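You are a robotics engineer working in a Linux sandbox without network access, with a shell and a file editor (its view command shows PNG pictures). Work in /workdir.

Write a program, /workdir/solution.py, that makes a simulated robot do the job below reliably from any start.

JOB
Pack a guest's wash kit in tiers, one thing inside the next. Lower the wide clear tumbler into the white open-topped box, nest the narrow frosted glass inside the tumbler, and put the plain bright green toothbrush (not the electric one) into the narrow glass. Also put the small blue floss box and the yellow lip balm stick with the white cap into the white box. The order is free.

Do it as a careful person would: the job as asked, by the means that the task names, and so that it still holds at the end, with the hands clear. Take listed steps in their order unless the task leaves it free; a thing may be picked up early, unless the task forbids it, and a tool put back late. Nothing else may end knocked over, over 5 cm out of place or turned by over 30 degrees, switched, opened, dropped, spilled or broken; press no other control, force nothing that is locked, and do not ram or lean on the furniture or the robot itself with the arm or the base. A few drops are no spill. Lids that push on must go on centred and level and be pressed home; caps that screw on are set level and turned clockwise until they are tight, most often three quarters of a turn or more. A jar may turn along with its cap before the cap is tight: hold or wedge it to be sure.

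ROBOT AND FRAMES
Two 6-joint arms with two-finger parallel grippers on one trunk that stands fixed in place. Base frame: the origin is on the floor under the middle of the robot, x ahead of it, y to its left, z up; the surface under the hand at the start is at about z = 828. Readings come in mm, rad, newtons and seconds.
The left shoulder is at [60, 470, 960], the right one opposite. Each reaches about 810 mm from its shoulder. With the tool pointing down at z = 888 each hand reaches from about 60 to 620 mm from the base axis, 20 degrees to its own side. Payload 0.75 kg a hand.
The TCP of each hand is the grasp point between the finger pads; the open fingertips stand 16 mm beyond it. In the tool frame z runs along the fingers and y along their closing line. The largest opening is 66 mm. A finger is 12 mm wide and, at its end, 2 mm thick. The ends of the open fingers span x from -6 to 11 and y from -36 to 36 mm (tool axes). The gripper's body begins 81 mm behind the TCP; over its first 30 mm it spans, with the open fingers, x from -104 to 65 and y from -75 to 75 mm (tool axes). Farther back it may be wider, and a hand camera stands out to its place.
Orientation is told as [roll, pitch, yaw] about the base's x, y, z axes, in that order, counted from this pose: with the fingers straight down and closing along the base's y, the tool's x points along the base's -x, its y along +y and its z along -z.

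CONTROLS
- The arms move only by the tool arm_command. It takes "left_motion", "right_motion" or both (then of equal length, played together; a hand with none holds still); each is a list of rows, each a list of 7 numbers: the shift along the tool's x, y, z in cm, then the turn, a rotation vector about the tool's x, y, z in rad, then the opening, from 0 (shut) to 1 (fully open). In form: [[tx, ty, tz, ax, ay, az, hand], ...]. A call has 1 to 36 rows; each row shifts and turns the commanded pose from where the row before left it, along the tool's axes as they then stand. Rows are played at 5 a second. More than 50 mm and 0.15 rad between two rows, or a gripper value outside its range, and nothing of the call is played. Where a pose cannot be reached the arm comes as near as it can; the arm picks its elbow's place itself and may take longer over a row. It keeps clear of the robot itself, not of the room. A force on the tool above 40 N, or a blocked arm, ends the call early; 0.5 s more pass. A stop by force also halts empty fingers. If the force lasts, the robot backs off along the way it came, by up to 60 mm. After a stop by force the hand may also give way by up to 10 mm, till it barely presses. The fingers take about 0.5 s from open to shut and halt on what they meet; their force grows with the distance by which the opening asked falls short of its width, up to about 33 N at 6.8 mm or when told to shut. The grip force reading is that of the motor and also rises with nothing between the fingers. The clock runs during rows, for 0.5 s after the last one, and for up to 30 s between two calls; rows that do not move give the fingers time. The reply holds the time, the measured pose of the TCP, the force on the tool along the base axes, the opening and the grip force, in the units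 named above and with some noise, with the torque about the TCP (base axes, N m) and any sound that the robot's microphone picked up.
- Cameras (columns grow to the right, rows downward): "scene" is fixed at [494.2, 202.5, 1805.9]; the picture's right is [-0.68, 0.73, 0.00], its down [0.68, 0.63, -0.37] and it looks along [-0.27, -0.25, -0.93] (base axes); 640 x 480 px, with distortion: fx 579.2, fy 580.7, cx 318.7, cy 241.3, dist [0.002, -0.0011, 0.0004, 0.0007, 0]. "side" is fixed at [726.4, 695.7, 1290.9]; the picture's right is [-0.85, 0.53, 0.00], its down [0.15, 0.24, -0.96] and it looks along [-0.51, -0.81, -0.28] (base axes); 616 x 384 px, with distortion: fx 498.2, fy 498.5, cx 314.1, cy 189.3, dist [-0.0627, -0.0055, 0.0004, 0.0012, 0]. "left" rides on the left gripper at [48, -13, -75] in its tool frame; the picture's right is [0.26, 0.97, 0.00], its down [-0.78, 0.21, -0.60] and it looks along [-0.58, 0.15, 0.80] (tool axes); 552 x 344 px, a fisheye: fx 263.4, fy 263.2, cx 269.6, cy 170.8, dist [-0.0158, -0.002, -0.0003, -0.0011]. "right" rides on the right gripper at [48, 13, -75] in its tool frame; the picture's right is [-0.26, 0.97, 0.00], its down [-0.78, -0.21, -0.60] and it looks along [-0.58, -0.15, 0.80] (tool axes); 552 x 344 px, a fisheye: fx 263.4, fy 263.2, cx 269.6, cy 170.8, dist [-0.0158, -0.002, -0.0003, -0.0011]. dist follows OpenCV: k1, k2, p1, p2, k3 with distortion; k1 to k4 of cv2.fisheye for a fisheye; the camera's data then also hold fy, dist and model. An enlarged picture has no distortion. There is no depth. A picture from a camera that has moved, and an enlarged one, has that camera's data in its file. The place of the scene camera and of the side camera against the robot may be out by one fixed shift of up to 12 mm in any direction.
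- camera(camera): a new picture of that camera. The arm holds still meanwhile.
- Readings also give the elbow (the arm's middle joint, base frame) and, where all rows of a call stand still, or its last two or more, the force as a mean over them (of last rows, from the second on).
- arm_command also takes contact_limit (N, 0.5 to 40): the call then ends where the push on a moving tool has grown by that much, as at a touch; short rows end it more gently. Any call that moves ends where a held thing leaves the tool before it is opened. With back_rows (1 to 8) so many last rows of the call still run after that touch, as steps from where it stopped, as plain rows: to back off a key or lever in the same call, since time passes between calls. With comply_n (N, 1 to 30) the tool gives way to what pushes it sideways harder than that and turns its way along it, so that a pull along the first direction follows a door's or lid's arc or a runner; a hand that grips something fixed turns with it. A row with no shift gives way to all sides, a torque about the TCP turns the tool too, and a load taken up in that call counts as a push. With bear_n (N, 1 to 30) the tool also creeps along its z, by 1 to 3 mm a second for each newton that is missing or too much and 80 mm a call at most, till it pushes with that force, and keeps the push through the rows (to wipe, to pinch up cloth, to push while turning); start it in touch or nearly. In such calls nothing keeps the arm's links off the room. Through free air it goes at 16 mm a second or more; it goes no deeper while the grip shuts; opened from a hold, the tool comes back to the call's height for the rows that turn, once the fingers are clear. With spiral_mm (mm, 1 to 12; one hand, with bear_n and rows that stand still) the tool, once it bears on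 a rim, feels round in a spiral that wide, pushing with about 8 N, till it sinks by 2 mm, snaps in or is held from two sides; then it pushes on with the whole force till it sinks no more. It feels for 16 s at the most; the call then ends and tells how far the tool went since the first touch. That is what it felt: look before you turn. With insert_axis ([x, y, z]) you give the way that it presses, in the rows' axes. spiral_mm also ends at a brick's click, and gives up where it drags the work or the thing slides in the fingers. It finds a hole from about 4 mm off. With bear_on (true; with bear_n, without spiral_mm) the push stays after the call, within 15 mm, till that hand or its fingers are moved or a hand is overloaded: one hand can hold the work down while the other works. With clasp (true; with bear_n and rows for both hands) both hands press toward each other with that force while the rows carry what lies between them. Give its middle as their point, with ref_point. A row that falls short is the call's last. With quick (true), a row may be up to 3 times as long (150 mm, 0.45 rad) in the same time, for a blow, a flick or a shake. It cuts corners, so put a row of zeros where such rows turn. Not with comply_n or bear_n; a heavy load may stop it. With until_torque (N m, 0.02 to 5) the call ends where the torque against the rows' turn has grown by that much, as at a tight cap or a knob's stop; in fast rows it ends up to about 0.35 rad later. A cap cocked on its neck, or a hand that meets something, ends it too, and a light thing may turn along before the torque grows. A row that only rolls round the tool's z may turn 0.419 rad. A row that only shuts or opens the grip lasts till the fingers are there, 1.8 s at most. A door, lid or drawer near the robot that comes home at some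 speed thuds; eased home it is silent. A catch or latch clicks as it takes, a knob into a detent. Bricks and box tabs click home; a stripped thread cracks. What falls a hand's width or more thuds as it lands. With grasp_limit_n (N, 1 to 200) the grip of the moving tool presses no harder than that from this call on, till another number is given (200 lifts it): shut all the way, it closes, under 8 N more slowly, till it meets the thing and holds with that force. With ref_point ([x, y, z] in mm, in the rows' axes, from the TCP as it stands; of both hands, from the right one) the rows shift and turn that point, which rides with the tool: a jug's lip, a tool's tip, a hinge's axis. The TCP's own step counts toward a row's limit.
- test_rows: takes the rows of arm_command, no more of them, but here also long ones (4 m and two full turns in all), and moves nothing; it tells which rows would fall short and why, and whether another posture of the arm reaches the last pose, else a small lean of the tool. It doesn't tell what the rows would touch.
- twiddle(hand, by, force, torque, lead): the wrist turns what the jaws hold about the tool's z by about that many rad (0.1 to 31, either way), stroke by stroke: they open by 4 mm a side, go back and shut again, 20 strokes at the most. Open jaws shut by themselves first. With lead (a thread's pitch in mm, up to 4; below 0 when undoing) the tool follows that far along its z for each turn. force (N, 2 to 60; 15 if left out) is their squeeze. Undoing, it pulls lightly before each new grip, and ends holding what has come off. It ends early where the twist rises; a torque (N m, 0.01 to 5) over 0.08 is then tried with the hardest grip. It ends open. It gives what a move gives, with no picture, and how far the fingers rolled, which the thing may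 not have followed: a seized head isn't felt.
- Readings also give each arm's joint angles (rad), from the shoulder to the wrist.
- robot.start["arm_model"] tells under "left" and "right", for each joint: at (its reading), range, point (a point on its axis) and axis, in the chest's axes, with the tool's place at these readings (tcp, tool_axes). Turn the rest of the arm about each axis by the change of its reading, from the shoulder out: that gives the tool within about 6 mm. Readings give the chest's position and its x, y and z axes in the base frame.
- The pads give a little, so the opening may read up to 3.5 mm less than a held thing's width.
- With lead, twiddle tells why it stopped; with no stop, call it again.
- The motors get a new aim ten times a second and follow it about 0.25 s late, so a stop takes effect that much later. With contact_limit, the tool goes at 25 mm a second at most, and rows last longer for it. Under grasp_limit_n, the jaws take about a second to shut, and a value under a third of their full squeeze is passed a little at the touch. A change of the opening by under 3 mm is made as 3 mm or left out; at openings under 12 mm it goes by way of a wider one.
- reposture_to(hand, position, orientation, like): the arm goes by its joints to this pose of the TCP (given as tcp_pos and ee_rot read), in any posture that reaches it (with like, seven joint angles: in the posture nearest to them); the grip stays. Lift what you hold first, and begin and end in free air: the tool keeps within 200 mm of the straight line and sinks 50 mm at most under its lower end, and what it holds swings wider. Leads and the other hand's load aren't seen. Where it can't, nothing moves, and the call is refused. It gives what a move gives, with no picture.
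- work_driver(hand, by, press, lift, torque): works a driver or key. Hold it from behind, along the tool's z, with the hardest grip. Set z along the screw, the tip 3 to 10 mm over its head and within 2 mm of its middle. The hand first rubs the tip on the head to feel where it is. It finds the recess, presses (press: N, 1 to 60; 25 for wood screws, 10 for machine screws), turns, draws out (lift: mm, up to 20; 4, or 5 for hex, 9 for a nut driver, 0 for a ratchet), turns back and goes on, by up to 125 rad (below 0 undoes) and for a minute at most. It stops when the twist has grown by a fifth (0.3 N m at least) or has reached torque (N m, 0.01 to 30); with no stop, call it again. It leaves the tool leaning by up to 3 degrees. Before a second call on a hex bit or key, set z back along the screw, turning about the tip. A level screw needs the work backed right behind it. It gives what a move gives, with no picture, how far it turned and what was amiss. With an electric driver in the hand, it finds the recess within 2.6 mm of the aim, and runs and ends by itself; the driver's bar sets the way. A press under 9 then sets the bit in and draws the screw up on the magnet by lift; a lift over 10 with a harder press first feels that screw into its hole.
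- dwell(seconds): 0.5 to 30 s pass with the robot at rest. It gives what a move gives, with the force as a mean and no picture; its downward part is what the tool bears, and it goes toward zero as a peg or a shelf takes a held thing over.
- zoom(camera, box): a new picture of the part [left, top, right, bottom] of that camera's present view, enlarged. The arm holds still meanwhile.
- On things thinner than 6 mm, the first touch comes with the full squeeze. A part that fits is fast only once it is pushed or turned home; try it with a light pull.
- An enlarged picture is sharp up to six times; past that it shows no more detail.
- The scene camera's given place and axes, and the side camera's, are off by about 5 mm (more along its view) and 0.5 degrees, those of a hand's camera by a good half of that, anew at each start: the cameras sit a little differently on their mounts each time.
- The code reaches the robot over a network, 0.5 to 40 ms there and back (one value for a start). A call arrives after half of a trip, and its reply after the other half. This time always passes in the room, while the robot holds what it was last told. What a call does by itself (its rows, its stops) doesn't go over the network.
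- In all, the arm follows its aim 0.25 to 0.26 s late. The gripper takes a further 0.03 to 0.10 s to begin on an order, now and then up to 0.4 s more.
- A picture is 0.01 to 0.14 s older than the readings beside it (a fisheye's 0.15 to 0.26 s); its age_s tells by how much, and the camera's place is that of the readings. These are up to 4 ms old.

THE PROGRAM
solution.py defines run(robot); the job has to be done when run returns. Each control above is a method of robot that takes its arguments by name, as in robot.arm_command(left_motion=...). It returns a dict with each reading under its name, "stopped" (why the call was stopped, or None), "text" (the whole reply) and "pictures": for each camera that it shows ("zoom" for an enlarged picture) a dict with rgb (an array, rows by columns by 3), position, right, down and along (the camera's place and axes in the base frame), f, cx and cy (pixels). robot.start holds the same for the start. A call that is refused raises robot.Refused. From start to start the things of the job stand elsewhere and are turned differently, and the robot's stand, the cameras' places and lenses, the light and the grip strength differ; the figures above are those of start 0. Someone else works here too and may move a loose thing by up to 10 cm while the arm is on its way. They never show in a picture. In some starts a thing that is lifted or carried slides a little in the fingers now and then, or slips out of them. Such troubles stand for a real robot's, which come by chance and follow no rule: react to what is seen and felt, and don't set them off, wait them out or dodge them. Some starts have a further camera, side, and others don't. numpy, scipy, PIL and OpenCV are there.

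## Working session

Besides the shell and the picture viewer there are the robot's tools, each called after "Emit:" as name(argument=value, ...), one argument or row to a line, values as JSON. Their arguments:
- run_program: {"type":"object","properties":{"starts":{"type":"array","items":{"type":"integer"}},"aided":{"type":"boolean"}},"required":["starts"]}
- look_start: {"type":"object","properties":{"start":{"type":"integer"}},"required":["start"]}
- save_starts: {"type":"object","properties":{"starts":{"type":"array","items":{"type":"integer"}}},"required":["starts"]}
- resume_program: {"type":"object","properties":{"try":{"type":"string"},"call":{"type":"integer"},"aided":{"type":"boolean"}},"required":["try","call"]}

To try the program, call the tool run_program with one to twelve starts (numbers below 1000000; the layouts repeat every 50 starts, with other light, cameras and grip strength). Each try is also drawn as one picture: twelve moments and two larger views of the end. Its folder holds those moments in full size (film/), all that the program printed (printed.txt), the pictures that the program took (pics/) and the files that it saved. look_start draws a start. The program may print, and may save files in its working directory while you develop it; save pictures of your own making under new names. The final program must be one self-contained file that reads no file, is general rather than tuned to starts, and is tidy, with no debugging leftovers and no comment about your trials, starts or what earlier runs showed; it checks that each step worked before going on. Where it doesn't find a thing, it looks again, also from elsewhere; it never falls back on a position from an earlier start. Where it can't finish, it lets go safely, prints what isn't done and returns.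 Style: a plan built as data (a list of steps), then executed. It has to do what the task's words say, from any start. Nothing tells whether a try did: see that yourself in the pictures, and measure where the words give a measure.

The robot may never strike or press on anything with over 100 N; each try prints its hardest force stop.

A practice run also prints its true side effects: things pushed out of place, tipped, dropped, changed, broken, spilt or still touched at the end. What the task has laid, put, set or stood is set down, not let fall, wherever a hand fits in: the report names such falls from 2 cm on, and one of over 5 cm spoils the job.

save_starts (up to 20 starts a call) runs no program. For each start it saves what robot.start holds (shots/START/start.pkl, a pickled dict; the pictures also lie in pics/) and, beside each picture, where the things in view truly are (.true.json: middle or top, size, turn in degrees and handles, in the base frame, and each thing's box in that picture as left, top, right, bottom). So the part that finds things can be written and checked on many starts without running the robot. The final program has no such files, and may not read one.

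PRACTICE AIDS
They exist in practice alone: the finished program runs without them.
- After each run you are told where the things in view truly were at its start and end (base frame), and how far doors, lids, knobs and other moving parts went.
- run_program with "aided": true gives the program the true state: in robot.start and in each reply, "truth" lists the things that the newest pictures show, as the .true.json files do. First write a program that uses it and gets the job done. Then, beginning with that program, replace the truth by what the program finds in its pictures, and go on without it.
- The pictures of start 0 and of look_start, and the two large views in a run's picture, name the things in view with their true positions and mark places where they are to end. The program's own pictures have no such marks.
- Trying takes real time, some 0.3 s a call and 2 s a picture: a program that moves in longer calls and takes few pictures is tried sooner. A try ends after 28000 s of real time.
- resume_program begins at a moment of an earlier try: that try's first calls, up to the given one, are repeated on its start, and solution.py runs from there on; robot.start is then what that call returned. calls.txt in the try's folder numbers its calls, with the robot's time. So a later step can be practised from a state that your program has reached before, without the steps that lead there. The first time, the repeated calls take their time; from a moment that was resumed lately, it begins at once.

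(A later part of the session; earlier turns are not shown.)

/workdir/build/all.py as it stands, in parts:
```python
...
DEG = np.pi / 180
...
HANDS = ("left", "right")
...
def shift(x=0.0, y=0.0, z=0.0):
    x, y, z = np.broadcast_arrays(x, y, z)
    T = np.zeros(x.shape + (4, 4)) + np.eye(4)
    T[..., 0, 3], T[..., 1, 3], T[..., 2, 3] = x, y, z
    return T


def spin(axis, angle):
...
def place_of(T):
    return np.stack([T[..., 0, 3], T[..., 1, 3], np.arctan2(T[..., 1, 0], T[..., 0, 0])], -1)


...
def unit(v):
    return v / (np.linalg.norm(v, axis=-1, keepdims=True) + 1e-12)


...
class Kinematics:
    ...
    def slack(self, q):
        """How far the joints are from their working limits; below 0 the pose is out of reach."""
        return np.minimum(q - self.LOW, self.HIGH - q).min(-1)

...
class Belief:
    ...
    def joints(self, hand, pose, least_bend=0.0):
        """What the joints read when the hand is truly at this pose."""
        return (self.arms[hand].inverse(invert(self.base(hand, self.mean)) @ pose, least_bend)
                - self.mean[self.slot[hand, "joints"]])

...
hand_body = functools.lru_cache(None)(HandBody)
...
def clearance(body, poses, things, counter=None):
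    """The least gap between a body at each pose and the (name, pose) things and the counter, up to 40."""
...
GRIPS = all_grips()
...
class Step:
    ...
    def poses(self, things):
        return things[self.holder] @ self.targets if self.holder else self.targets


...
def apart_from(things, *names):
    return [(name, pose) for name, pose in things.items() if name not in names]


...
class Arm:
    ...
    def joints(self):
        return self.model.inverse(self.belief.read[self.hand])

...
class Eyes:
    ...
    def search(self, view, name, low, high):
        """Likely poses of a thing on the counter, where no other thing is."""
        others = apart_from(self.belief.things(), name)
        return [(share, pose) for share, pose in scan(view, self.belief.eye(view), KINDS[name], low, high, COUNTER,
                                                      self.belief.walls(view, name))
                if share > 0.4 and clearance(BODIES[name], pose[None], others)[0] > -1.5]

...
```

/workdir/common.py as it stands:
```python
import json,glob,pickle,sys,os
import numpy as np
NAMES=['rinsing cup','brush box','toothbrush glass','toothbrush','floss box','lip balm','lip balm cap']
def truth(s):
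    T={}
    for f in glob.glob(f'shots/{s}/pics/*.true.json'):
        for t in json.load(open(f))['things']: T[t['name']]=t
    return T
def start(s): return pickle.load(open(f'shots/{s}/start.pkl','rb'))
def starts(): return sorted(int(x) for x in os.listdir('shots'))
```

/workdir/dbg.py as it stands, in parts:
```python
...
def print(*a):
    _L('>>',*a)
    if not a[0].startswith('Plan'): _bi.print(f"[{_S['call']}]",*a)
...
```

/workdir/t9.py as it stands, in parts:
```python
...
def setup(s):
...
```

```bash
cd /workdir && cat dbg.py summ.py t9.py; ls; ls runs
```

```text
import time as _time, traceback as _tb, builtins as _bi
_TN={'box':'brush box','tumbler':'rinsing cup','glass':'toothbrush glass','floss':'floss box','balm':'lip balm','brush':'toothbrush'}
_log=open('log.txt','w'); _S={'n':0,'T':{},'call':0,'t':0,'pic':0}
np.set_printoptions(suppress=True,precision=1,linewidth=200)
def _L(*a): _bi.print(f"[{_S['call']} {_S['t']:.0f}s]",*a,file=_log,flush=True)
def print(*a):
    _L('>>',*a)
    if not a[0].startswith('Plan'): _bi.print(f"[{_S['call']}]",*a)
class _R:
    def __init__(s,r): s.r=r; s.start=r.start; s.Refused=r.Refused
    def __getattr__(s,k):
        def f(**kw):
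            r=getattr(s.r,k)(**kw); _S['call']+=1; _S['t']=r.get('clock',_S['t']); _S['T']={t['name']:t for t in r.get('truth',[])} or _S['T']
            if k=='arm_command':
                h='left' if 'left_motion' in kw else 'right'; _S['F']=r[h+'_contact_force']
                if np.linalg.norm(_S['F'])>33: _L('  force',_S['F'],'bend',r[h+'_joint angles'][3])
                if r['stopped']: _L('STOP',r['stopped'],r[h+'_tcp_pos'],'w',r[h+'_gripper_width'])
                for line in r['text'].split('\n'):
                    if any(w in line for w in ('sound','heard','thud','short','reach')): _L('TEXT',line[:200])
            return r
        return f
def _fmt(S): return ' '.join(f"{n[:3]}:{s.clear:.1f}/{s.support:.2f}{'' if s.seen else '!' if s.missing else '?'}" for n,s in S.items() if s.clear>.2)
_fit=Belief.fit
def _fit2(b,v,names,hunt=True):
    before={n:(invert(b.eye(v))@b.pose(n)@KINDS[n].middle)[:3,3] for n in names if n in KINDS}
    S=_fit(b,v,names,hunt)
    if 'fingers' in names: return S
    jump=max([np.linalg.norm((invert(b.eye(v))@b.pose(n)@KINDS[n].middle)[:3,3]-p) for n,p in before.items() if S[n].seen]+[0])
    k=2 if v.camera!='scene' else 1
    im=cv2.resize(np.ascontiguousarray(v.lens['rgb'][...,::-1]),None,fx=k,fy=k,interpolation=cv2.INTER_CUBIC)
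    for n,T in zip(names,b.relative(v,names,b.mean)):
        t=v.trace(KINDS[n].outline,T[None],b.walls(v,n)); o,f=v.edges(t,2)
        for p,c,ff,oo in zip(t.pixel,t.clear,f,o):
            if abs(p).max()<5000: cv2.circle(im,tuple(int(a) for a in np.round((p+.5)*k-.5)),k,(0,255,255) if ff and abs(oo)<1.2 else (0,0,255) if c else (255,128,0),-1)
    cv2.imwrite(f"f{_S['call']:03d}.jpg",im,[cv2.IMWRITE_JPEG_QUALITY,80])
    held=[n for n in names if b.anchors[n].bearer in HANDS]; x=''
    for n in held:
        T=b.pose(n); t=_S['T'].get(_TN[n]); x+=f" held {(T@KINDS[n].middle)[:3,3]} tilt {np.arccos(np.clip(T[2,2],-1,1))/DEG:.1f}"+(f" true {t['centre']} {t['tilt']}" if t else '')
    _L('  fit',v.camera[0],_fmt(S),f'jump {jump:.1f}',x); return S
Belief.fit=_fit2
def _wrap(cls,name,before=None,after=None):
    old=getattr(cls,name)
    def new(s,*a,**k):
        if before: before(s,*a,**k)
        r=old(s,*a,**k)
        if after: after(s,r,*a,**k)
        return r
    setattr(cls,name,new)
_wrap(Job,'pick',lambda s,m:_L('PICK',m.name,m.hand,f'lean {np.arccos(-m.grip[2,2])/DEG:.0f} cost {m.cost:.1f} from',s.belief.pose(m.name)[:3,3],'to',m.target[:3,3]))
_wrap(Job,'let_go',lambda s,h:_L('LETGO',s.held.name,s.belief.pose(s.held.name)[:3,3]))
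_wrap(Job,'place',lambda s,st:_L('PLACE',st.words))
_wrap(Arm,'lower',None,lambda s,r,pose,*a,**k:_L('  lower',(s.pose-pose)[:3,3],'F',_S['F']))
_wrap(Arm,'settle',None,lambda s,r,pose,*a,**k:_L('  settle',(s.pose-pose)[:3,3],f"{np.linalg.norm(step_of(invert(pose)@s.pose)[3:])/DEG:.1f}"))
_wrap(Arm,'set_fingers',None,lambda s,r,o,**k:_L('  fingers',o,'->',s.width))
import pickle as _pk
def _dump(s,things,home):
    _pk.dump(dict(mean=s.belief.mean,counter=s.counter.__dict__,things=things,home=home,arms={h:a.__dict__ for h,a in s.belief.arms.items()}),open(f"plan{_S['call']:03d}.pkl",'wb'))
_wrap(Planner,'plan',_dump)
_run=run
def run(robot):
    t0=_time.time()
    try: _run(_R(robot))
    finally: _L('END real %.0f cpu %.0f'%(_time.time()-t0,_time.process_time()))
import sys,glob,re
for d in sorted(glob.glob(f'/workdir/runs/{sys.argv[1]}_*'),key=lambda d:int(d.split('start')[-1])):
    L=open(d+'/log.txt').read().split('\n')
    print(d.split('/')[-1],' '.join(f"{m[1][:3]}{m[2][0]}{m[3]}" for l in L for m in [re.search(r'PICK (\w+) (\w+) lean (\d+)',l)] if m), L[-2][-28:])
    for l in L:
        if ('>>' in l and 'Plan' not in l) or 'STOP' in l or 'TEXT' in l: print('    ',l[:170])
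from dev import *
from common import *
def setup(s):
    st=start(s); T=truth(s); b=Belief(st); c=Counter()
    if any(TN[n] not in T for n in KINDS): return None
    th={n:true_pose(T,n) for n in KINDS}
    edge=th['brush'][0,3]-152; P=c.cells[0]
    bare=(P[...,0]>edge)&(P[...,0]<edge+470)&(P[...,1]>min(th['balm'][1,3]-170,th['glass'][1,3]-40))&(P[...,1]<480)
    for n,t in T.items():
        if n not in TN.values() and 'cap' not in n and 'size' in t and 'foot_top_z' in t and t['foot_top_z'][0]>820:
            q=apply(invert(flat([*t['centre'][:2],t['yaw']*DEG])),P); bare&=~((abs(q[...,0])<t['size'][0]/2+4)&(abs(q[...,1])<t['size'][1]/2+4))
    bare&=~((P[...,0]>edge+290)&(P[...,1]>th['brush'][1,3]+210))
    c.bare=bare.astype(np.uint8); o=c.bare.copy(); o[P[:,0,0]<edge+20]=1
    c.room,c.apart=(c.CELL*(cv2.distanceTransform(m,cv2.DIST_L2,5)-.5) for m in (c.bare,o))
    o[(P[...,0]<edge+335)&(P[...,1]>th['brush'][1,3]+100)&(P[...,1]<th['brush'][1,3]+400)]=1; c.apart_above=c.depth(o)
    return b,c,th
def describe(P,plan,th):
    out=[]
    for st in plan:
        m=P.move(st,th); pl=place_of(m.target)
        out.append(f"{st.name[:3]}{'' if st.holder else '@%d,%d'%tuple(pl[:2])}{',%d'%(pl[2]/DEG) if st.name=='box' else ''} {m.hand[0]}{np.arccos(-m.grip[2,2])/DEG:.0f}:{m.cost:.0f}"); th=after(m,th)
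    return ' | '.join(out)
if __name__=='__main__':
  for s in map(int,sys.argv[1:]):
    x=setup(s)
    if not x: print(s,'missing'); continue
    b,c,th=x; P=Planner(b,c,1); t0=time.time()
    try: plan=P.plan(th,th['box']); print(s,f'{time.time()-t0:.0f}s',describe(P,plan,th),flush=True)
    except Trouble as e: print(s,f'{time.time()-t0:.0f}s',e,flush=True)
build
build.py
common.py
dbg.py
dev.py
e1.py
e2.py
e3.py
e4.py
e5.py
fit2.py
fit3.py
mont.py
pics
pnp.py
runs
shots
solution.py
src
src_011
start0
summ.py
t1.py
t10.py
t11.py
t12.py
t13.py
t14.py
t15.py
t16.py
t2.py
t3.py
t4.py
t5.py
t6.py
t7.py
t8.py
t9.py
tab.py
tipfit.py
v
xlib.py
xv.py
003_start0
004_start6
005_start3
005_start9
006_start0
007_start0
007_start1
007_start10
007_start11
007_start2
007_start3
007_start4
007_start5
007_start6
007_start7
007_start8
007_start9
008_start14
009_start12
009_start14
010_start12
010_start14
011_start0
011_start12
011_start14
011_start3
012_start1
012_start10
012_start11
012_start18
012_start2
012_start3
012_start4
012_start5
012_start6
012_start7
012_start8
012_start9
```

```bash
cd /workdir && cat t14.py t12.py t16.py common.py dev.py; python3 summ.py 012 | cut -c1-190 | head -120
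```

```text
from t9 import *
s=int(sys.argv[1]); b,c,th=setup(s); P=Planner(b,c,1)
print({n:place_of(T)*[1,1,1/DEG] for n,T in th.items()})
a=b.arms['left']; print(a.upper,a.fore,a.hand,a.shoulder)
g=GRIPS['box'][0]
for h in HANDS:
    poses=g.at(th['box'][None])[0,0]; arm=b.arms[h]
    q=b.joints(h,poses); q2=b.joints(h,shift(z=35)@poses); sl=np.minimum(arm.slack(q),arm.slack(q2))
    gap=clearance(hand_body(g.ready),poses,apart_from(th,'box')); gap2=clearance(hand_body(g.ready),poses,[],c)
    for i in np.argsort(-sl)[:10]: print(h,g.poses[i][:3,3],'lean %.0f'%(np.arccos(-poses[i,2,2])/DEG),q2[i],'%.2f %.0f %.0f'%(sl[i],gap[i],gap2[i]))
from t9 import *
def load(f):
    d=pickle.load(open(f,'rb')); b=Belief(start(0)); b.mean=d['mean']; c=Counter(); c.__dict__.update(d['counter'])
    for h in HANDS: b.arms[h].__dict__.update(d['arms'][h])
    return b,c,d['things'],d['home']
def draw(c,th):
    im=cv2.cvtColor(cv2.resize((c.room>0).astype(np.uint8)*80+(c.apart>0).astype(np.uint8)*50+(c.apart_above>0).astype(np.uint8)*70,None,fx=4,fy=4,interpolation=0),cv2.COLOR_GRAY2BGR)
    for n,T in th.items():
        for p in (apply(T,BODIES[n].points)[:,:2]-c.CORNER)/5*4+2: cv2.circle(im,(int(p[1]),int(p[0])),1,(0,200,255),-1)
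    return im[::-1,::-1].copy()
if __name__=='__main__':
    ims=[]
    for f in sys.argv[1:]:
        b,c,th,home=load(f); ims.append(draw(c,th))
    mont(ims,2,'v/a.png',800)
from t12 import *
b,c,th,home=load(sys.argv[1]); P=Planner(b,c,1)
print({n:place_of(T)*[1,1,1/DEG] for n,T in th.items()})
plan=P.plan(th,home); print(describe(P,plan,th))
P0=Planner(b,c,0); m=P0.move(plan[0],th); name=m.name
start=shift(z=29)@th[name]@m.grip; end=shift(z=rise_of(name,m.target,th)+6)@m.target@m.grip
print(b.joints(m.hand,start),b.joints(m.hand,end))
import dev
_c=dev.clearance
def cl(body,poses,things,counter=None):
    g=_c(body,poses,things,counter); print('hand' if isinstance(body,HandBody) else 'load',' '.join('%.0f'%x for x in g)); return g
dev.clearance=cl
print(P0.route(m.hand,start,end,th,3,name,invert(m.grip)) is not None)
import json,glob,pickle,sys,os
import numpy as np
NAMES=['rinsing cup','brush box','toothbrush glass','toothbrush','floss box','lip balm','lip balm cap']
def truth(s):
    T={}
    for f in glob.glob(f'shots/{s}/pics/*.true.json'):
        for t in json.load(open(f))['things']: T[t['name']]=t
    return T
def start(s): return pickle.load(open(f'shots/{s}/start.pkl','rb'))
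def starts(): return sorted(int(x) for x in os.listdir('shots'))
import glob,pickle,time,sys,os,json
_src=''.join(open(f).read() for f in sorted(glob.glob('/workdir/src/p*.py')))
exec(compile(_src,'/workdir/build/all.py','exec'))
os.makedirs('/workdir/build',exist_ok=True); open('/workdir/build/all.py','w').write(_src)
from mont import mont
np.set_printoptions(linewidth=200,suppress=True,precision=2)
TN={'box':'brush box','tumbler':'rinsing cup','glass':'toothbrush glass','floss':'floss box','balm':'lip balm','brush':'toothbrush'}
def true_pose(T,n):
    t=T[TN[n]]; c=t['centre']
    if n=='brush': return shift(c[0],c[1]+4.5,828)@spin(Z,np.pi)@KINDS[n].rests[0][0]
    return shift(c[0],c[1],828)@spin(Z,t['yaw']*DEG)
def sketch(b,v,names,k=2,fingers=False):
    im=cv2.resize(np.ascontiguousarray(v.lens['rgb'][...,::-1]),None,fx=k,fy=k,interpolation=cv2.INTER_CUBIC)
    for n,T in zip(names,b.relative(v,names,b.mean)):
        t=v.trace(finger_outline(b.opening[v.camera]) if n=='fingers' else KINDS[n].outline,T[None],b.walls(v,n)); o,f=v.edges(t,2)
        for p,c,ff,oo in zip(t.pixel,t.clear,f,o):
            if abs(p).max()<5000: cv2.circle(im,tuple(int(a) for a in np.round((p+.5)*k-.5)),1,(0,255,255) if ff and abs(oo)<1.2 else (0,0,255) if c else (255,128,0),-1)
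    return im
def fmt(S): return ' '.join(f"{n[:3]}:{s.clear:.1f}/{s.support:.2f}{'' if s.seen else '!' if s.missing else '?'}" for n,s in S.items())
012_start1 boxl20 tuml10 flol30 flol0 balr10 ball10 glar20 glal0 boxl30 boxl40 brur70 brur70 5 818s] END real 1954 cpu 84
     [71 124s] >> Trouble: no hand can put the tumbler into the white box
     [389 591s] >> Trouble: the left hand has no clear way
     [482 720s] >> Trouble: the fingers missed the toothbrush
     [543 818s] >> The floss box does not show where it was put.
012_start2 boxl40 tuml10 tuml10 47 216s] END real 582 cpu 37
     [123 182s] >> Trouble: the left hand has no clear way
     [129 187s] >> Trouble: the floss box is not where it was
     [138 201s] >> Trouble: the floss box is not where it was
     [147 216s] >> Trouble: the floss box is not where it was
012_start3 boxl30 tuml10 tuml10 tuml10 flol0 balr10 ball10 glar20 glar20 glal20 boxl10 boxl20 boxl20 boxl20 boxl20 4 869s] END real 2196 cpu 98
     [80 134s] >> Trouble: the tumbler is not where it was
     [99 171s] STOP stopped in row 7 (left hand): the held thing left the tool; the commanded pose is now the measured one [330.4, 221.6, 1007.5] w 0.0
     [99 171s] >> Trouble: the left arm stopped in row 7 (left hand): the held thing left the tool; the commanded pose is now the measured one
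     [296 458s] STOP stopped in row 6 (right hand): the held thing left the tool; the commanded pose is now the measured one [461.1, -151.1, 966.8] w 0.0
     [296 458s] >> Trouble: the right arm stopped in row 6 (right hand): the held thing left the tool; the commanded pose is now the measured one
     [411 603s] >> Trouble: the left hand has no clear way
     [460 664s] >> Trouble: the left hand has no clear way
     [513 731s] >> Trouble: the left hand has no clear way
     [515 735s] >> Trouble: the left hand has no clear way
     [570 801s] >> Trouble: the left hand has no clear way
     [572 805s] >> Trouble: the left hand has no clear way
     [624 869s] >> Trouble: the left hand has no clear way
012_start4 boxr40 tumr10 tumr10 flor0 balr10 glar20 boxr40 9 531s] END real 1400 cpu 61
     [92 134s] >> Trouble: the fingers met something above the tumbler
     [194 283s] >> The floss box does not show where it was put.
     [318 441s] >> Trouble: the toothbrush is not where it was
     [330 468s] STOP stopped in row 3 (right hand): the force on the tool passed its limit at 40 N (the readings are from after the stop); the commanded pose is now the measur
     [331 469s] STOP stopped in row 6 (right hand): the force on the tool passed its limit at 40 N (the readings are from after the stop); the commanded pose is now the measur
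     [332 471s] STOP stopped in row 6 (right hand): the force on the tool passed its limit at 40 N (the readings are from after the stop); the commanded pose is now the measur
     [333 473s] STOP stopped in row 9 (right hand): the force on the tool passed its limit at 40 N (the readings are from after the stop); the commanded pose is now the measur
     [334 475s] STOP stopped in row 7 (right hand): the force on the tool passed its limit at 40 N (the readings are from after the stop); the commanded pose is now the measur
     [334 475s] >> Trouble: the right arm stopped in row 7 (right hand): the force on the tool passed its limit at 40 N (the readings are from after the stop); the commanded p
     [335 477s] STOP stopped in row 7 (right hand): the force on the tool passed its limit at 40 N (the readings are from after the stop); the commanded pose is now the measur
     [336 479s] STOP stopped in row 7 (right hand): the force on the tool passed its limit at 40 N (the readings are from after the stop); the commanded pose is now the measur
     [337 480s] STOP stopped in row 6 (right hand): the force on the tool passed its limit at 40 N (the readings are from after the stop); the commanded pose is now the measur
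     [338 482s] STOP stopped in row 8 (right hand): the force on the tool passed its limit at 40 N (the readings are from after the stop); the commanded pose is now the measur
     [339 484s] STOP stopped in row 5 (right hand): the force on the tool passed its limit at 40 N (the readings are from after the stop); the commanded pose is now the measur
     [339 484s] >> Trouble: the right arm stopped in row 5 (right hand): the force on the tool passed its limit at 40 N (the readings are from after the stop); the commanded p
     [340 485s] STOP stopped in row 6 (right hand): the force on the tool passed its limit at 40 N (the readings are from after the stop); the commanded pose is now the measur
     [341 486s] STOP stopped in row 3 (right hand): the force on the tool passed its limit at 40 N (the readings are from after the stop); the commanded pose is now the measur
     [342 489s] STOP stopped in row 10 (right hand): the force on the tool passed its limit at 40 N (the readings are from after the stop); the commanded pose is now the measu
     [343 490s] STOP stopped in row 5 (right hand): the force on the tool passed its limit at 40 N (the readings are from after the stop); the commanded pose is now the measur
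     [344 492s] STOP stopped in row 7 (right hand): the force on the tool passed its limit at 40 N (the readings are from after the stop); the commanded pose is now the measur
     [344 492s] >> Trouble: the right arm stopped in row 7 (right hand): the force on the tool passed its limit at 40 N (the readings are from after the stop); the commanded p
     [345 493s] STOP stopped in row 5 (right hand): the force on the tool passed its limit at 40 N (the readings are from after the stop); the commanded pose is now the measur
     [346 494s] STOP stopped in row 4 (right hand): the force on the tool passed its limit at 40 N (the readings are from after the stop); the commanded pose is now the measur
     [347 496s] STOP stopped in row 7 (right hand): the force on the tool passed its limit at 40 N (the readings are from after the stop); the commanded pose is now the measur
     [348 498s] STOP stopped in row 7 (right hand): the force on the tool passed its limit at 40 N (the readings are from after the stop); the commanded pose is now the measur
     [349 500s] STOP stopped in row 3 (right hand): the force on the tool passed its limit at 40 N (the readings are from after the stop); the commanded pose is now the measur
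     [349 500s] >> Trouble: the right arm stopped in row 3 (right hand): the force on the tool passed its limit at 40 N (the readings are from after the stop); the commanded p
     [350 502s] STOP stopped in row 7 (right hand): the force on the tool passed its limit at 40 N (the readings are from after the stop); the commanded pose is now the measur
     [351 504s] STOP stopped in row 10 (right hand): the force on the tool passed its limit at 40 N (the readings are from after the stop); the commanded pose is now the measu
     [352 506s] STOP stopped in row 9 (right hand): the force on the tool passed its limit at 40 N (the readings are from after the stop); the commanded pose is now the measur
     [353 507s] STOP stopped in row 4 (right hand): the force on the tool passed its limit at 40 N (the readings are from after the stop); the commanded pose is now the measur
     [354 509s] STOP stopped in row 7 (right hand): the force on the tool passed its limit at 40 N (the readings are from after the stop); the commanded pose is now the measur
     [354 509s] >> Trouble: the right arm stopped in row 7 (right hand): the force on the tool passed its limit at 40 N (the readings are from after the stop); the commanded p
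     [355 510s] STOP stopped in row 3 (right hand): the force on the tool passed its limit at 40 N (the readings are from after the stop); the commanded pose is now the measur
     [356 511s] STOP stopped in row 3 (right hand): the force on the tool passed its limit at 40 N (the readings are from after the stop); the commanded pose is now the measur
     [357 513s] STOP stopped in row 7 (right hand): the force on the tool passed its limit at 40 N (the readings are from after the stop); the commanded pose is now the measur
     [358 514s] STOP stopped in row 3 (right hand): the force on the tool passed its limit at 40 N (the readings are from after the stop); the commanded pose is now the measur
     [359 516s] STOP stopped in row 8 (right hand): the force on the tool passed its limit at 40 N (the readings are from after the stop); the commanded pose is now the measur
     [359 516s] >> Trouble: the right arm stopped in row 8 (right hand): the force on the tool passed its limit at 40 N (the readings are from after the stop); the commanded p
     [360 517s] STOP stopped in row 3 (right hand): the force on the tool passed its limit at 40 N (the readings are from after the stop); the commanded pose is now the measur
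     [361 519s] STOP stopped in row 5 (right hand): the force on the tool passed its limit at 40 N (the readings are from after the stop); the commanded pose is now the measur
     [362 520s] STOP stopped in row 3 (right hand): the force on the tool passed its limit at 40 N (the readings are from after the stop); the commanded pose is now the measur
     [363 521s] STOP stopped in row 4 (right hand): the force on the tool passed its limit at 40 N (the readings are from after the stop); the commanded pose is now the measur
     [364 523s] STOP stopped in row 5 (right hand): the force on the tool passed its limit at 40 N (the readings are from after the stop); the commanded pose is now the measur
     [364 523s] >> Trouble: the right arm stopped in row 5 (right hand): the force on the tool passed its limit at 40 N (the readings are from after the stop); the commanded p
     [365 524s] STOP stopped in row 6 (right hand): the force on the tool passed its limit at 40 N (the readings are from after the stop); the commanded pose is now the measur
     [366 526s] STOP stopped in row 8 (right hand): the force on the tool passed its limit at 40 N (the readings are from after the stop); the commanded pose is now the measur
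     [367 527s] STOP stopped in row 3 (right hand): the force on the tool passed its limit at 40 N (the readings are from after the stop); the commanded pose is now the measur
     [368 529s] STOP stopped in row 5 (right hand): the force on the tool passed its limit at 40 N (the readings are from after the stop); the commanded pose is now the measur
     [369 531s] STOP stopped in row 6 (right hand): the force on the tool passed its limit at 40 N (the readings are from after the stop); the commanded pose is now the measur
     [369 531s] >> Trouble: the right arm stopped in row 6 (right hand): the force on the tool passed its limit at 40 N (the readings are from after the stop); the commanded p
012_start5 boxr40 tumr10 18 230s] END real 651 cpu 58
     [94 166s] >> Trouble: the white box is not where it was
     [107 200s] STOP stopped in row 7 (right hand): the force on the tool passed its limit at 40 N (the readings are from after the stop); the commanded pose is now the measur
     [107 200s] >> Trouble: the right arm stopped in row 7 (right hand): the force on the tool passed its limit at 40 N (the readings are from after the stop); the commanded p
     [118 230s] STOP stopped in row 8 (right hand): the force on the tool passed its limit at 40 N (the readings are from after the stop); the commanded pose is now the measur
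     [118 230s] >> Trouble: the right arm stopped in row 8 (right hand): the force on the tool passed its limit at 40 N (the readings are from after the stop); the commanded p
012_start6 boxr50 boxl30 boxl40 tuml0 tuml0 tuml0 tuml0 tuml0 flol0 balr10 ball10 glar10 glal20 glal20 boxl40  945s] END real 2357 cpu 144
     [84 140s] >> Trouble: the white box is not where it was
     [149 232s] >> Trouble: the left hand has no clear way
     [191 314s] >> Trouble: the left hand has no clear way
     [225 374s] >> Trouble: the left hand has no clear way
     [264 443s] >> Trouble: the left hand has no clear way
     [510 797s] STOP stopped in row 6 (left hand): the held thing left the tool; the commanded pose is now the measured one [375.3, -21.1, 960.6] w 15.4
     [510 797s] >> Trouble: the left arm stopped in row 6 (left hand): the held thing left the tool; the commanded pose is now the measured one
     [593 909s] STOP stopped in row 4 (left hand): the force on the tool passed its limit at 40 N (the readings are from after the stop); the commanded pose is now the measure
     [594 911s] STOP stopped in row 7 (left hand): the force on the tool passed its limit at 40 N (the readings are from after the stop); the commanded pose is now the measure
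     [595 913s] STOP stopped in row 7 (left hand): the force on the tool passed its limit at 40 N (the readings are from after the stop); the commanded pose is now the measure
     [596 914s] STOP stopped in row 4 (left hand): the force on the tool passed its limit at 40 N (the readings are from after the stop); the commanded pose is now the measure
     [597 917s] STOP stopped in row 8 (left hand): the force on the tool passed its limit at 40 N (the readings are from after the stop); the commanded pose is now the measure
     [597 917s] >> Trouble: the left arm stopped in row 8 (left hand): the force on the tool passed its limit at 40 N (the readings are from after the stop); the commanded pos
     [598 920s] STOP stopped in row 15 (left hand): the force on the tool passed its limit at 40 N (the readings are from after the stop); the commanded pose is now the measur
     [599 923s] STOP stopped in row 13 (left hand): the force on the tool passed its limit at 40 N (the readings are from after the stop); the commanded pose is now the measur
     [600 924s] STOP stopped in row 6 (left hand): the force on the tool passed its limit at 40 N (the readings are from after the stop); the commanded pose is now the measure
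     [601 926s] STOP stopped in row 4 (left hand): the force on the tool passed its limit at 40 N (the readings are from after the stop); the commanded pose is now the measure
     [602 927s] STOP stopped in row 5 (left hand): the force on the tool passed its limit at 40 N (the readings are from after the stop); the commanded pose is now the measure
     [602 927s] >> Trouble: the left arm stopped in row 5 (left hand): the force on the tool passed its limit at 40 N (the readings are from after the stop); the commanded pos
     [603 929s] STOP stopped in row 8 (left hand): the force on the tool passed its limit at 40 N (the readings are from after the stop); the commanded pose is now the measure
     [604 931s] STOP stopped in row 4 (left hand): the force on the tool passed its limit at 40 N (the readings are from after the stop); the commanded pose is now the measure
     [605 932s] STOP stopped in row 6 (left hand): the force on the tool passed its limit at 40 N (the readings are from after the stop); the commanded pose is now the measure
     [606 934s] STOP stopped in row 9 (left hand): the force on the tool passed its limit at 40 N (the readings are from after the stop); the commanded pose is now the measure
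     [607 937s] STOP stopped in row 8 (left hand): the force on the tool passed its limit at 40 N (the readings are from after the stop); the commanded pose is now the measure
     [607 937s] >> Trouble: the left arm stopped in row 8 (left hand): the force on the tool passed its limit at 40 N (the readings are from after the stop); the commanded pos
     [608 938s] STOP stopped in row 6 (left hand): the force on the tool passed its limit at 40 N (the readings are from after the stop); the commanded pose is now the measure
     [609 940s] STOP stopped in row 6 (left hand): the force on the tool passed its limit at 40 N (the readings are from after the stop); the commanded pose is now the measure
     [610 942s] STOP stopped in row 7 (left hand): the force on the tool passed its limit at 40 N (the readings are from after the stop); the commanded pose is now the measure
     [611 944s] STOP stopped in row 10 (left hand): the force on the tool passed its limit at 40 N (the readings are from after the stop); the commanded pose is now the measur
     [612 945s] STOP stopped in row 4 (left hand): the force on the tool passed its limit at 40 N (the readings are from after the stop); the commanded pose is now the measure
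     [612 945s] >> Trouble: the left arm stopped in row 4 (left hand): the force on the tool passed its limit at 40 N (the readings are from after the stop); the commanded pos
012_start7 boxl40 tuml0 flol0 balr20 ball10 glar50 glal10 boxl40 boxl40 boxl40 boxl40 boxl40 5 818s] END real 2107 cpu 82
     [266 402s] >> The lip balm does not show where it was put.
     [369 534s] >> Trouble: the left hand has no clear way
     [371 539s] >> Trouble: the left hand has no clear way
     [373 542s] >> Trouble: the left hand has no clear way
     [424 607s] >> Trouble: the left hand has no clear way
     [426 612s] >> Trouble: the left hand has no clear way
```

```bash
cd /workdir && cat > summ.py <<'E'
import sys,glob,re
for d in sorted(glob.glob(f'/workdir/runs/{sys.argv[1]}_*'),key=lambda d:int(d.split('start')[-1])):
    L=open(d+'/log.txt').read().split('\n')
    print(d.split('/')[-1],' '.join(f"{m[1][:3]}{m[2][0]}{m[3]}" for l in L for m in [re.search(r'PICK (\w+) (\w+) lean (\d+)',l)] if m), L[-2][-30:], 'Fstops',sum('STOP' in l and 'force' in l for l in L))
    last=None; n=0
    for l in L:
        if ('>>' in l and 'Plan' not in l) or 'TEXT' in l:
            k=re.sub(r'\d+','',l)[:60]
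            if k!=last and n<8: print('    ',re.sub(r'stopped in row \d+ \(\w+ hand\)','',l)[:110]); n+=1
            last=k
E
cat > t17.py <<'E'
from t9 import *
for s in range(0,40,1):
    x=setup(s)
    if not x: continue
    b,c,th=x; out=[]
    pl=place_of(th['box'])
    for h in HANDS:
        arm=b.arms[h]; d=unit(arm.shoulder[:2]-pl[:2])*33
        T=shift(*d)@th['box']@spin(Z,np.array([-20,-10,0,10,20])*DEG)
        g=GRIPS['box'][0]; P=T[:,None]@g.poses; q=b.joints(h,shift(z=10)@P); ok=(arm.slack(q)>0.03)
        ok&=clearance(hand_body(22),P,apart_from(th,'box'),c)>3
        for long in (True,False):
            m=ok&((abs((g.poses@shift(z=10))[:,1,3])>40)&(abs(g.poses[:,1,1])>.7)==long)
            bend=np.where(m,q[...,2],0); i=np.unravel_index(bend.argmax(),bend.shape)
            out.append(f"{h[0]}{'L' if long else 'E'} {bend.max():.2f}/{np.arccos(-g.poses[i[1],2,2])/DEG:.0f}")
    print(s,'%.0f %.0f %.0f'%(pl[0],pl[1],pl[2]/DEG),' '.join(out))
E
python3 t17.py
```

```text
0 502 63 -3 lL 1.61/50 lE 1.51/40 rL 1.10/50 rE 1.02/40
1 444 19 -171 lL 1.58/50 lE 1.55/40 rL 1.51/50 rE 1.41/40
2 472 -55 49 lL 0.96/50 lE 1.17/40 rL 1.67/50 rE 1.39/40
3 508 31 160 lL 1.48/50 lE 1.34/40 rL 1.08/50 rE 1.14/40
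4 517 -13 -130 lL 0.90/50 lE 1.19/40 rL 1.39/50 rE 1.08/40
5 553 3 -166 lL 1.15/50 lE 1.10/40 rL 1.20/50 rE 1.06/40
6 613 -21 78 lL 0.68/50 lE 0.65/40 rL 1.03/50 rE 0.88/40
7 621 44 -168 lL 1.05/50 lE 0.94/40 rL 0.64/50 rE 0.00/10
8 596 -60 -94 lL 0.66/50 lE 0.49/40 rL 1.22/50 rE 1.13/40
9 540 64 162 lL 1.48/50 lE 1.32/40 rL 0.79/50 rE 0.84/40
10 569 -44 -155 lL 0.67/50 lE 0.80/40 rL 1.31/50 rE 1.08/40
11 587 48 -2 lL 1.25/50 lE 1.12/40 rL 0.81/50 rE 0.65/40
12 513 -63 -60 lL 1.11/50 lE 0.77/40 rL 1.31/50 rE 1.47/40
13 567 -128 97 lL 0.00/10 lE 0.00/10 rL 1.46/50 rE 1.46/40
14 355 82 -21 lL 2.05/50 lE 1.95/40 rL 1.16/50 rE 1.39/40
15 561 38 4 lL 1.31/50 lE 1.20/40 rL 1.02/50 rE 0.88/40
16 537 -50 157 lL 1.07/50 lE 0.87/40 rL 1.33/50 rE 1.34/40
17 494 -11 177 lL 1.38/50 lE 1.28/40 rL 1.44/50 rE 1.36/40
18 598 45 80 lL 1.07/50 lE 1.06/40 rL 0.79/50 rE 0.59/40
19 576 -20 2 lL 1.02/50 lE 0.88/40 rL 1.20/50 rE 1.07/40
20 569 -72 -143 lL 0.00/10 lE 0.61/40 rL 1.40/50 rE 1.03/40
21 378 23 18 lL 1.65/50 lE 1.73/40 rL 1.66/50 rE 1.57/40
22 476 25 168 lL 1.56/50 lE 1.47/40 rL 1.29/50 rE 1.29/40
23 501 10 -161 lL 1.31/50 lE 1.33/40 rL 1.37/50 rE 1.23/40
24 580 4 -56 lL 1.12/50 lE 0.83/40 rL 0.61/50 rE 0.95/40
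25 545 -73 -67 lL 0.92/50 lE 0.62/40 rL 1.28/50 rE 1.39/40
26 521 -25 70 lL 1.11/50 lE 1.12/40 rL 1.43/50 rE 1.28/40
27 563 -4 124 lL 1.16/50 lE 0.87/40 rL 0.79/50 rE 1.07/40
28 571 58 13 lL 1.31/50 lE 1.23/40 rL 0.87/50 rE 0.68/40
29 589 -18 -74 lL 0.98/50 lE 0.80/40 rL 0.96/50 rE 0.99/40
30 479 -41 -51 lL 1.33/50 lE 0.92/40 rL 1.30/50 rE 1.51/40
31 611 -132 38 lL 0.00/10 lE 0.00/10 rL 1.40/50 rE 1.09/40
32 441 -24 4 lL 1.45/50 lE 1.40/40 rL 1.66/50 rE 1.57/40
33 532 -73 -67 lL 0.98/50 lE 0.70/40 rL 1.34/50 rE 1.44/40
34 450 -6 -141 lL 1.12/50 lE 1.43/40 rL 1.59/50 rE 1.36/40
35 606 -17 90 lL 0.86/50 lE 0.72/40 rL 1.01/50 rE 0.90/40
36 509 43 -163 lL 1.44/50 lE 1.42/40 rL 1.21/50 rE 1.07/40
37 456 11 4 lL 1.55/50 lE 1.48/40 rL 1.50/50 rE 1.40/40
38 578 41 -98 lL 1.18/50 lE 1.14/40 rL 0.93/50 rE 0.61/40
39 533 -59 157 lL 1.05/50 lE 0.85/40 rL 1.38/50 rE 1.39/40
```

```bash
cd /workdir && cp -r src src_012 && grep -h -B7 "left the tool" runs/012_start{3,6}/log.txt runs/011_start*/log.txt | grep -v ">>" | cut -c1-150 | grep -E "fingers|STOP|held" | head -40; grep -E "^ *(9[6-9]|29[3-6])\b" runs/012_start3/calls.txt | cut -c1-200
```

```text
[96 167s]   fingers 0 -> 3.5
[98 169s]   fit l box:0.5/0.77 tum:0.7/0.82 jump 1.4  held [359.9 204.9 903.4] tilt 2.4 true [364.0, 202.0, 904.0] 4
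[99 171s] STOP stopped in row 7 (left hand): the held thing left the tool; the commanded pose is now the measured one [330.4, 221.6, 1007.5] w 0.0
[295 456s]   fingers 0 -> 46.5
[296 458s] STOP stopped in row 6 (right hand): the held thing left the tool; the commanded pose is now the measured one [461.1, -151.1, 966.8] w 0.0
[509 795s]   fingers 0 -> 48.0
[510 797s] STOP stopped in row 6 (left hand): the held thing left the tool; the commanded pose is now the measured one [375.3, -21.1, 960.6] w 15.4
[141 236s]   fingers 0 -> 3.6
[143 238s]   fit r box:0.3/0.59 tum:0.5/0.84 gla:0.7/0.35? flo:1.0/0.30! bru:0.7/0.63 jump 1.3  held [320.3  19.  904.3] tilt 1.6 true [325.0, 16.0, 9
[145 240s] STOP stopped in row 6 (right hand): the held thing left the tool; the commanded pose is now the measured one
[209 356s]   fingers 0 -> 2.9
[211 357s]   fit r box:0.3/0.45? tum:0.5/0.84 gla:0.5/0.57? bru:0.4/0.87 jump 2.4  held [ 341.4 -257.8  903.7] tilt 0.7 true [346.0, -259.0, 902.0] 3
[212 360s] STOP stopped in row 9 (right hand): the held thing left the tool; the commanded pose is now the measured one
96 167.1 s arm_command
97 168.8 s arm_command
98 168.8 s camera
99 171.4 s arm_command
293 453.0 s arm_command
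294 454.1 s arm_command
295 455.6 s arm_command
296 457.9 s arm_command
```

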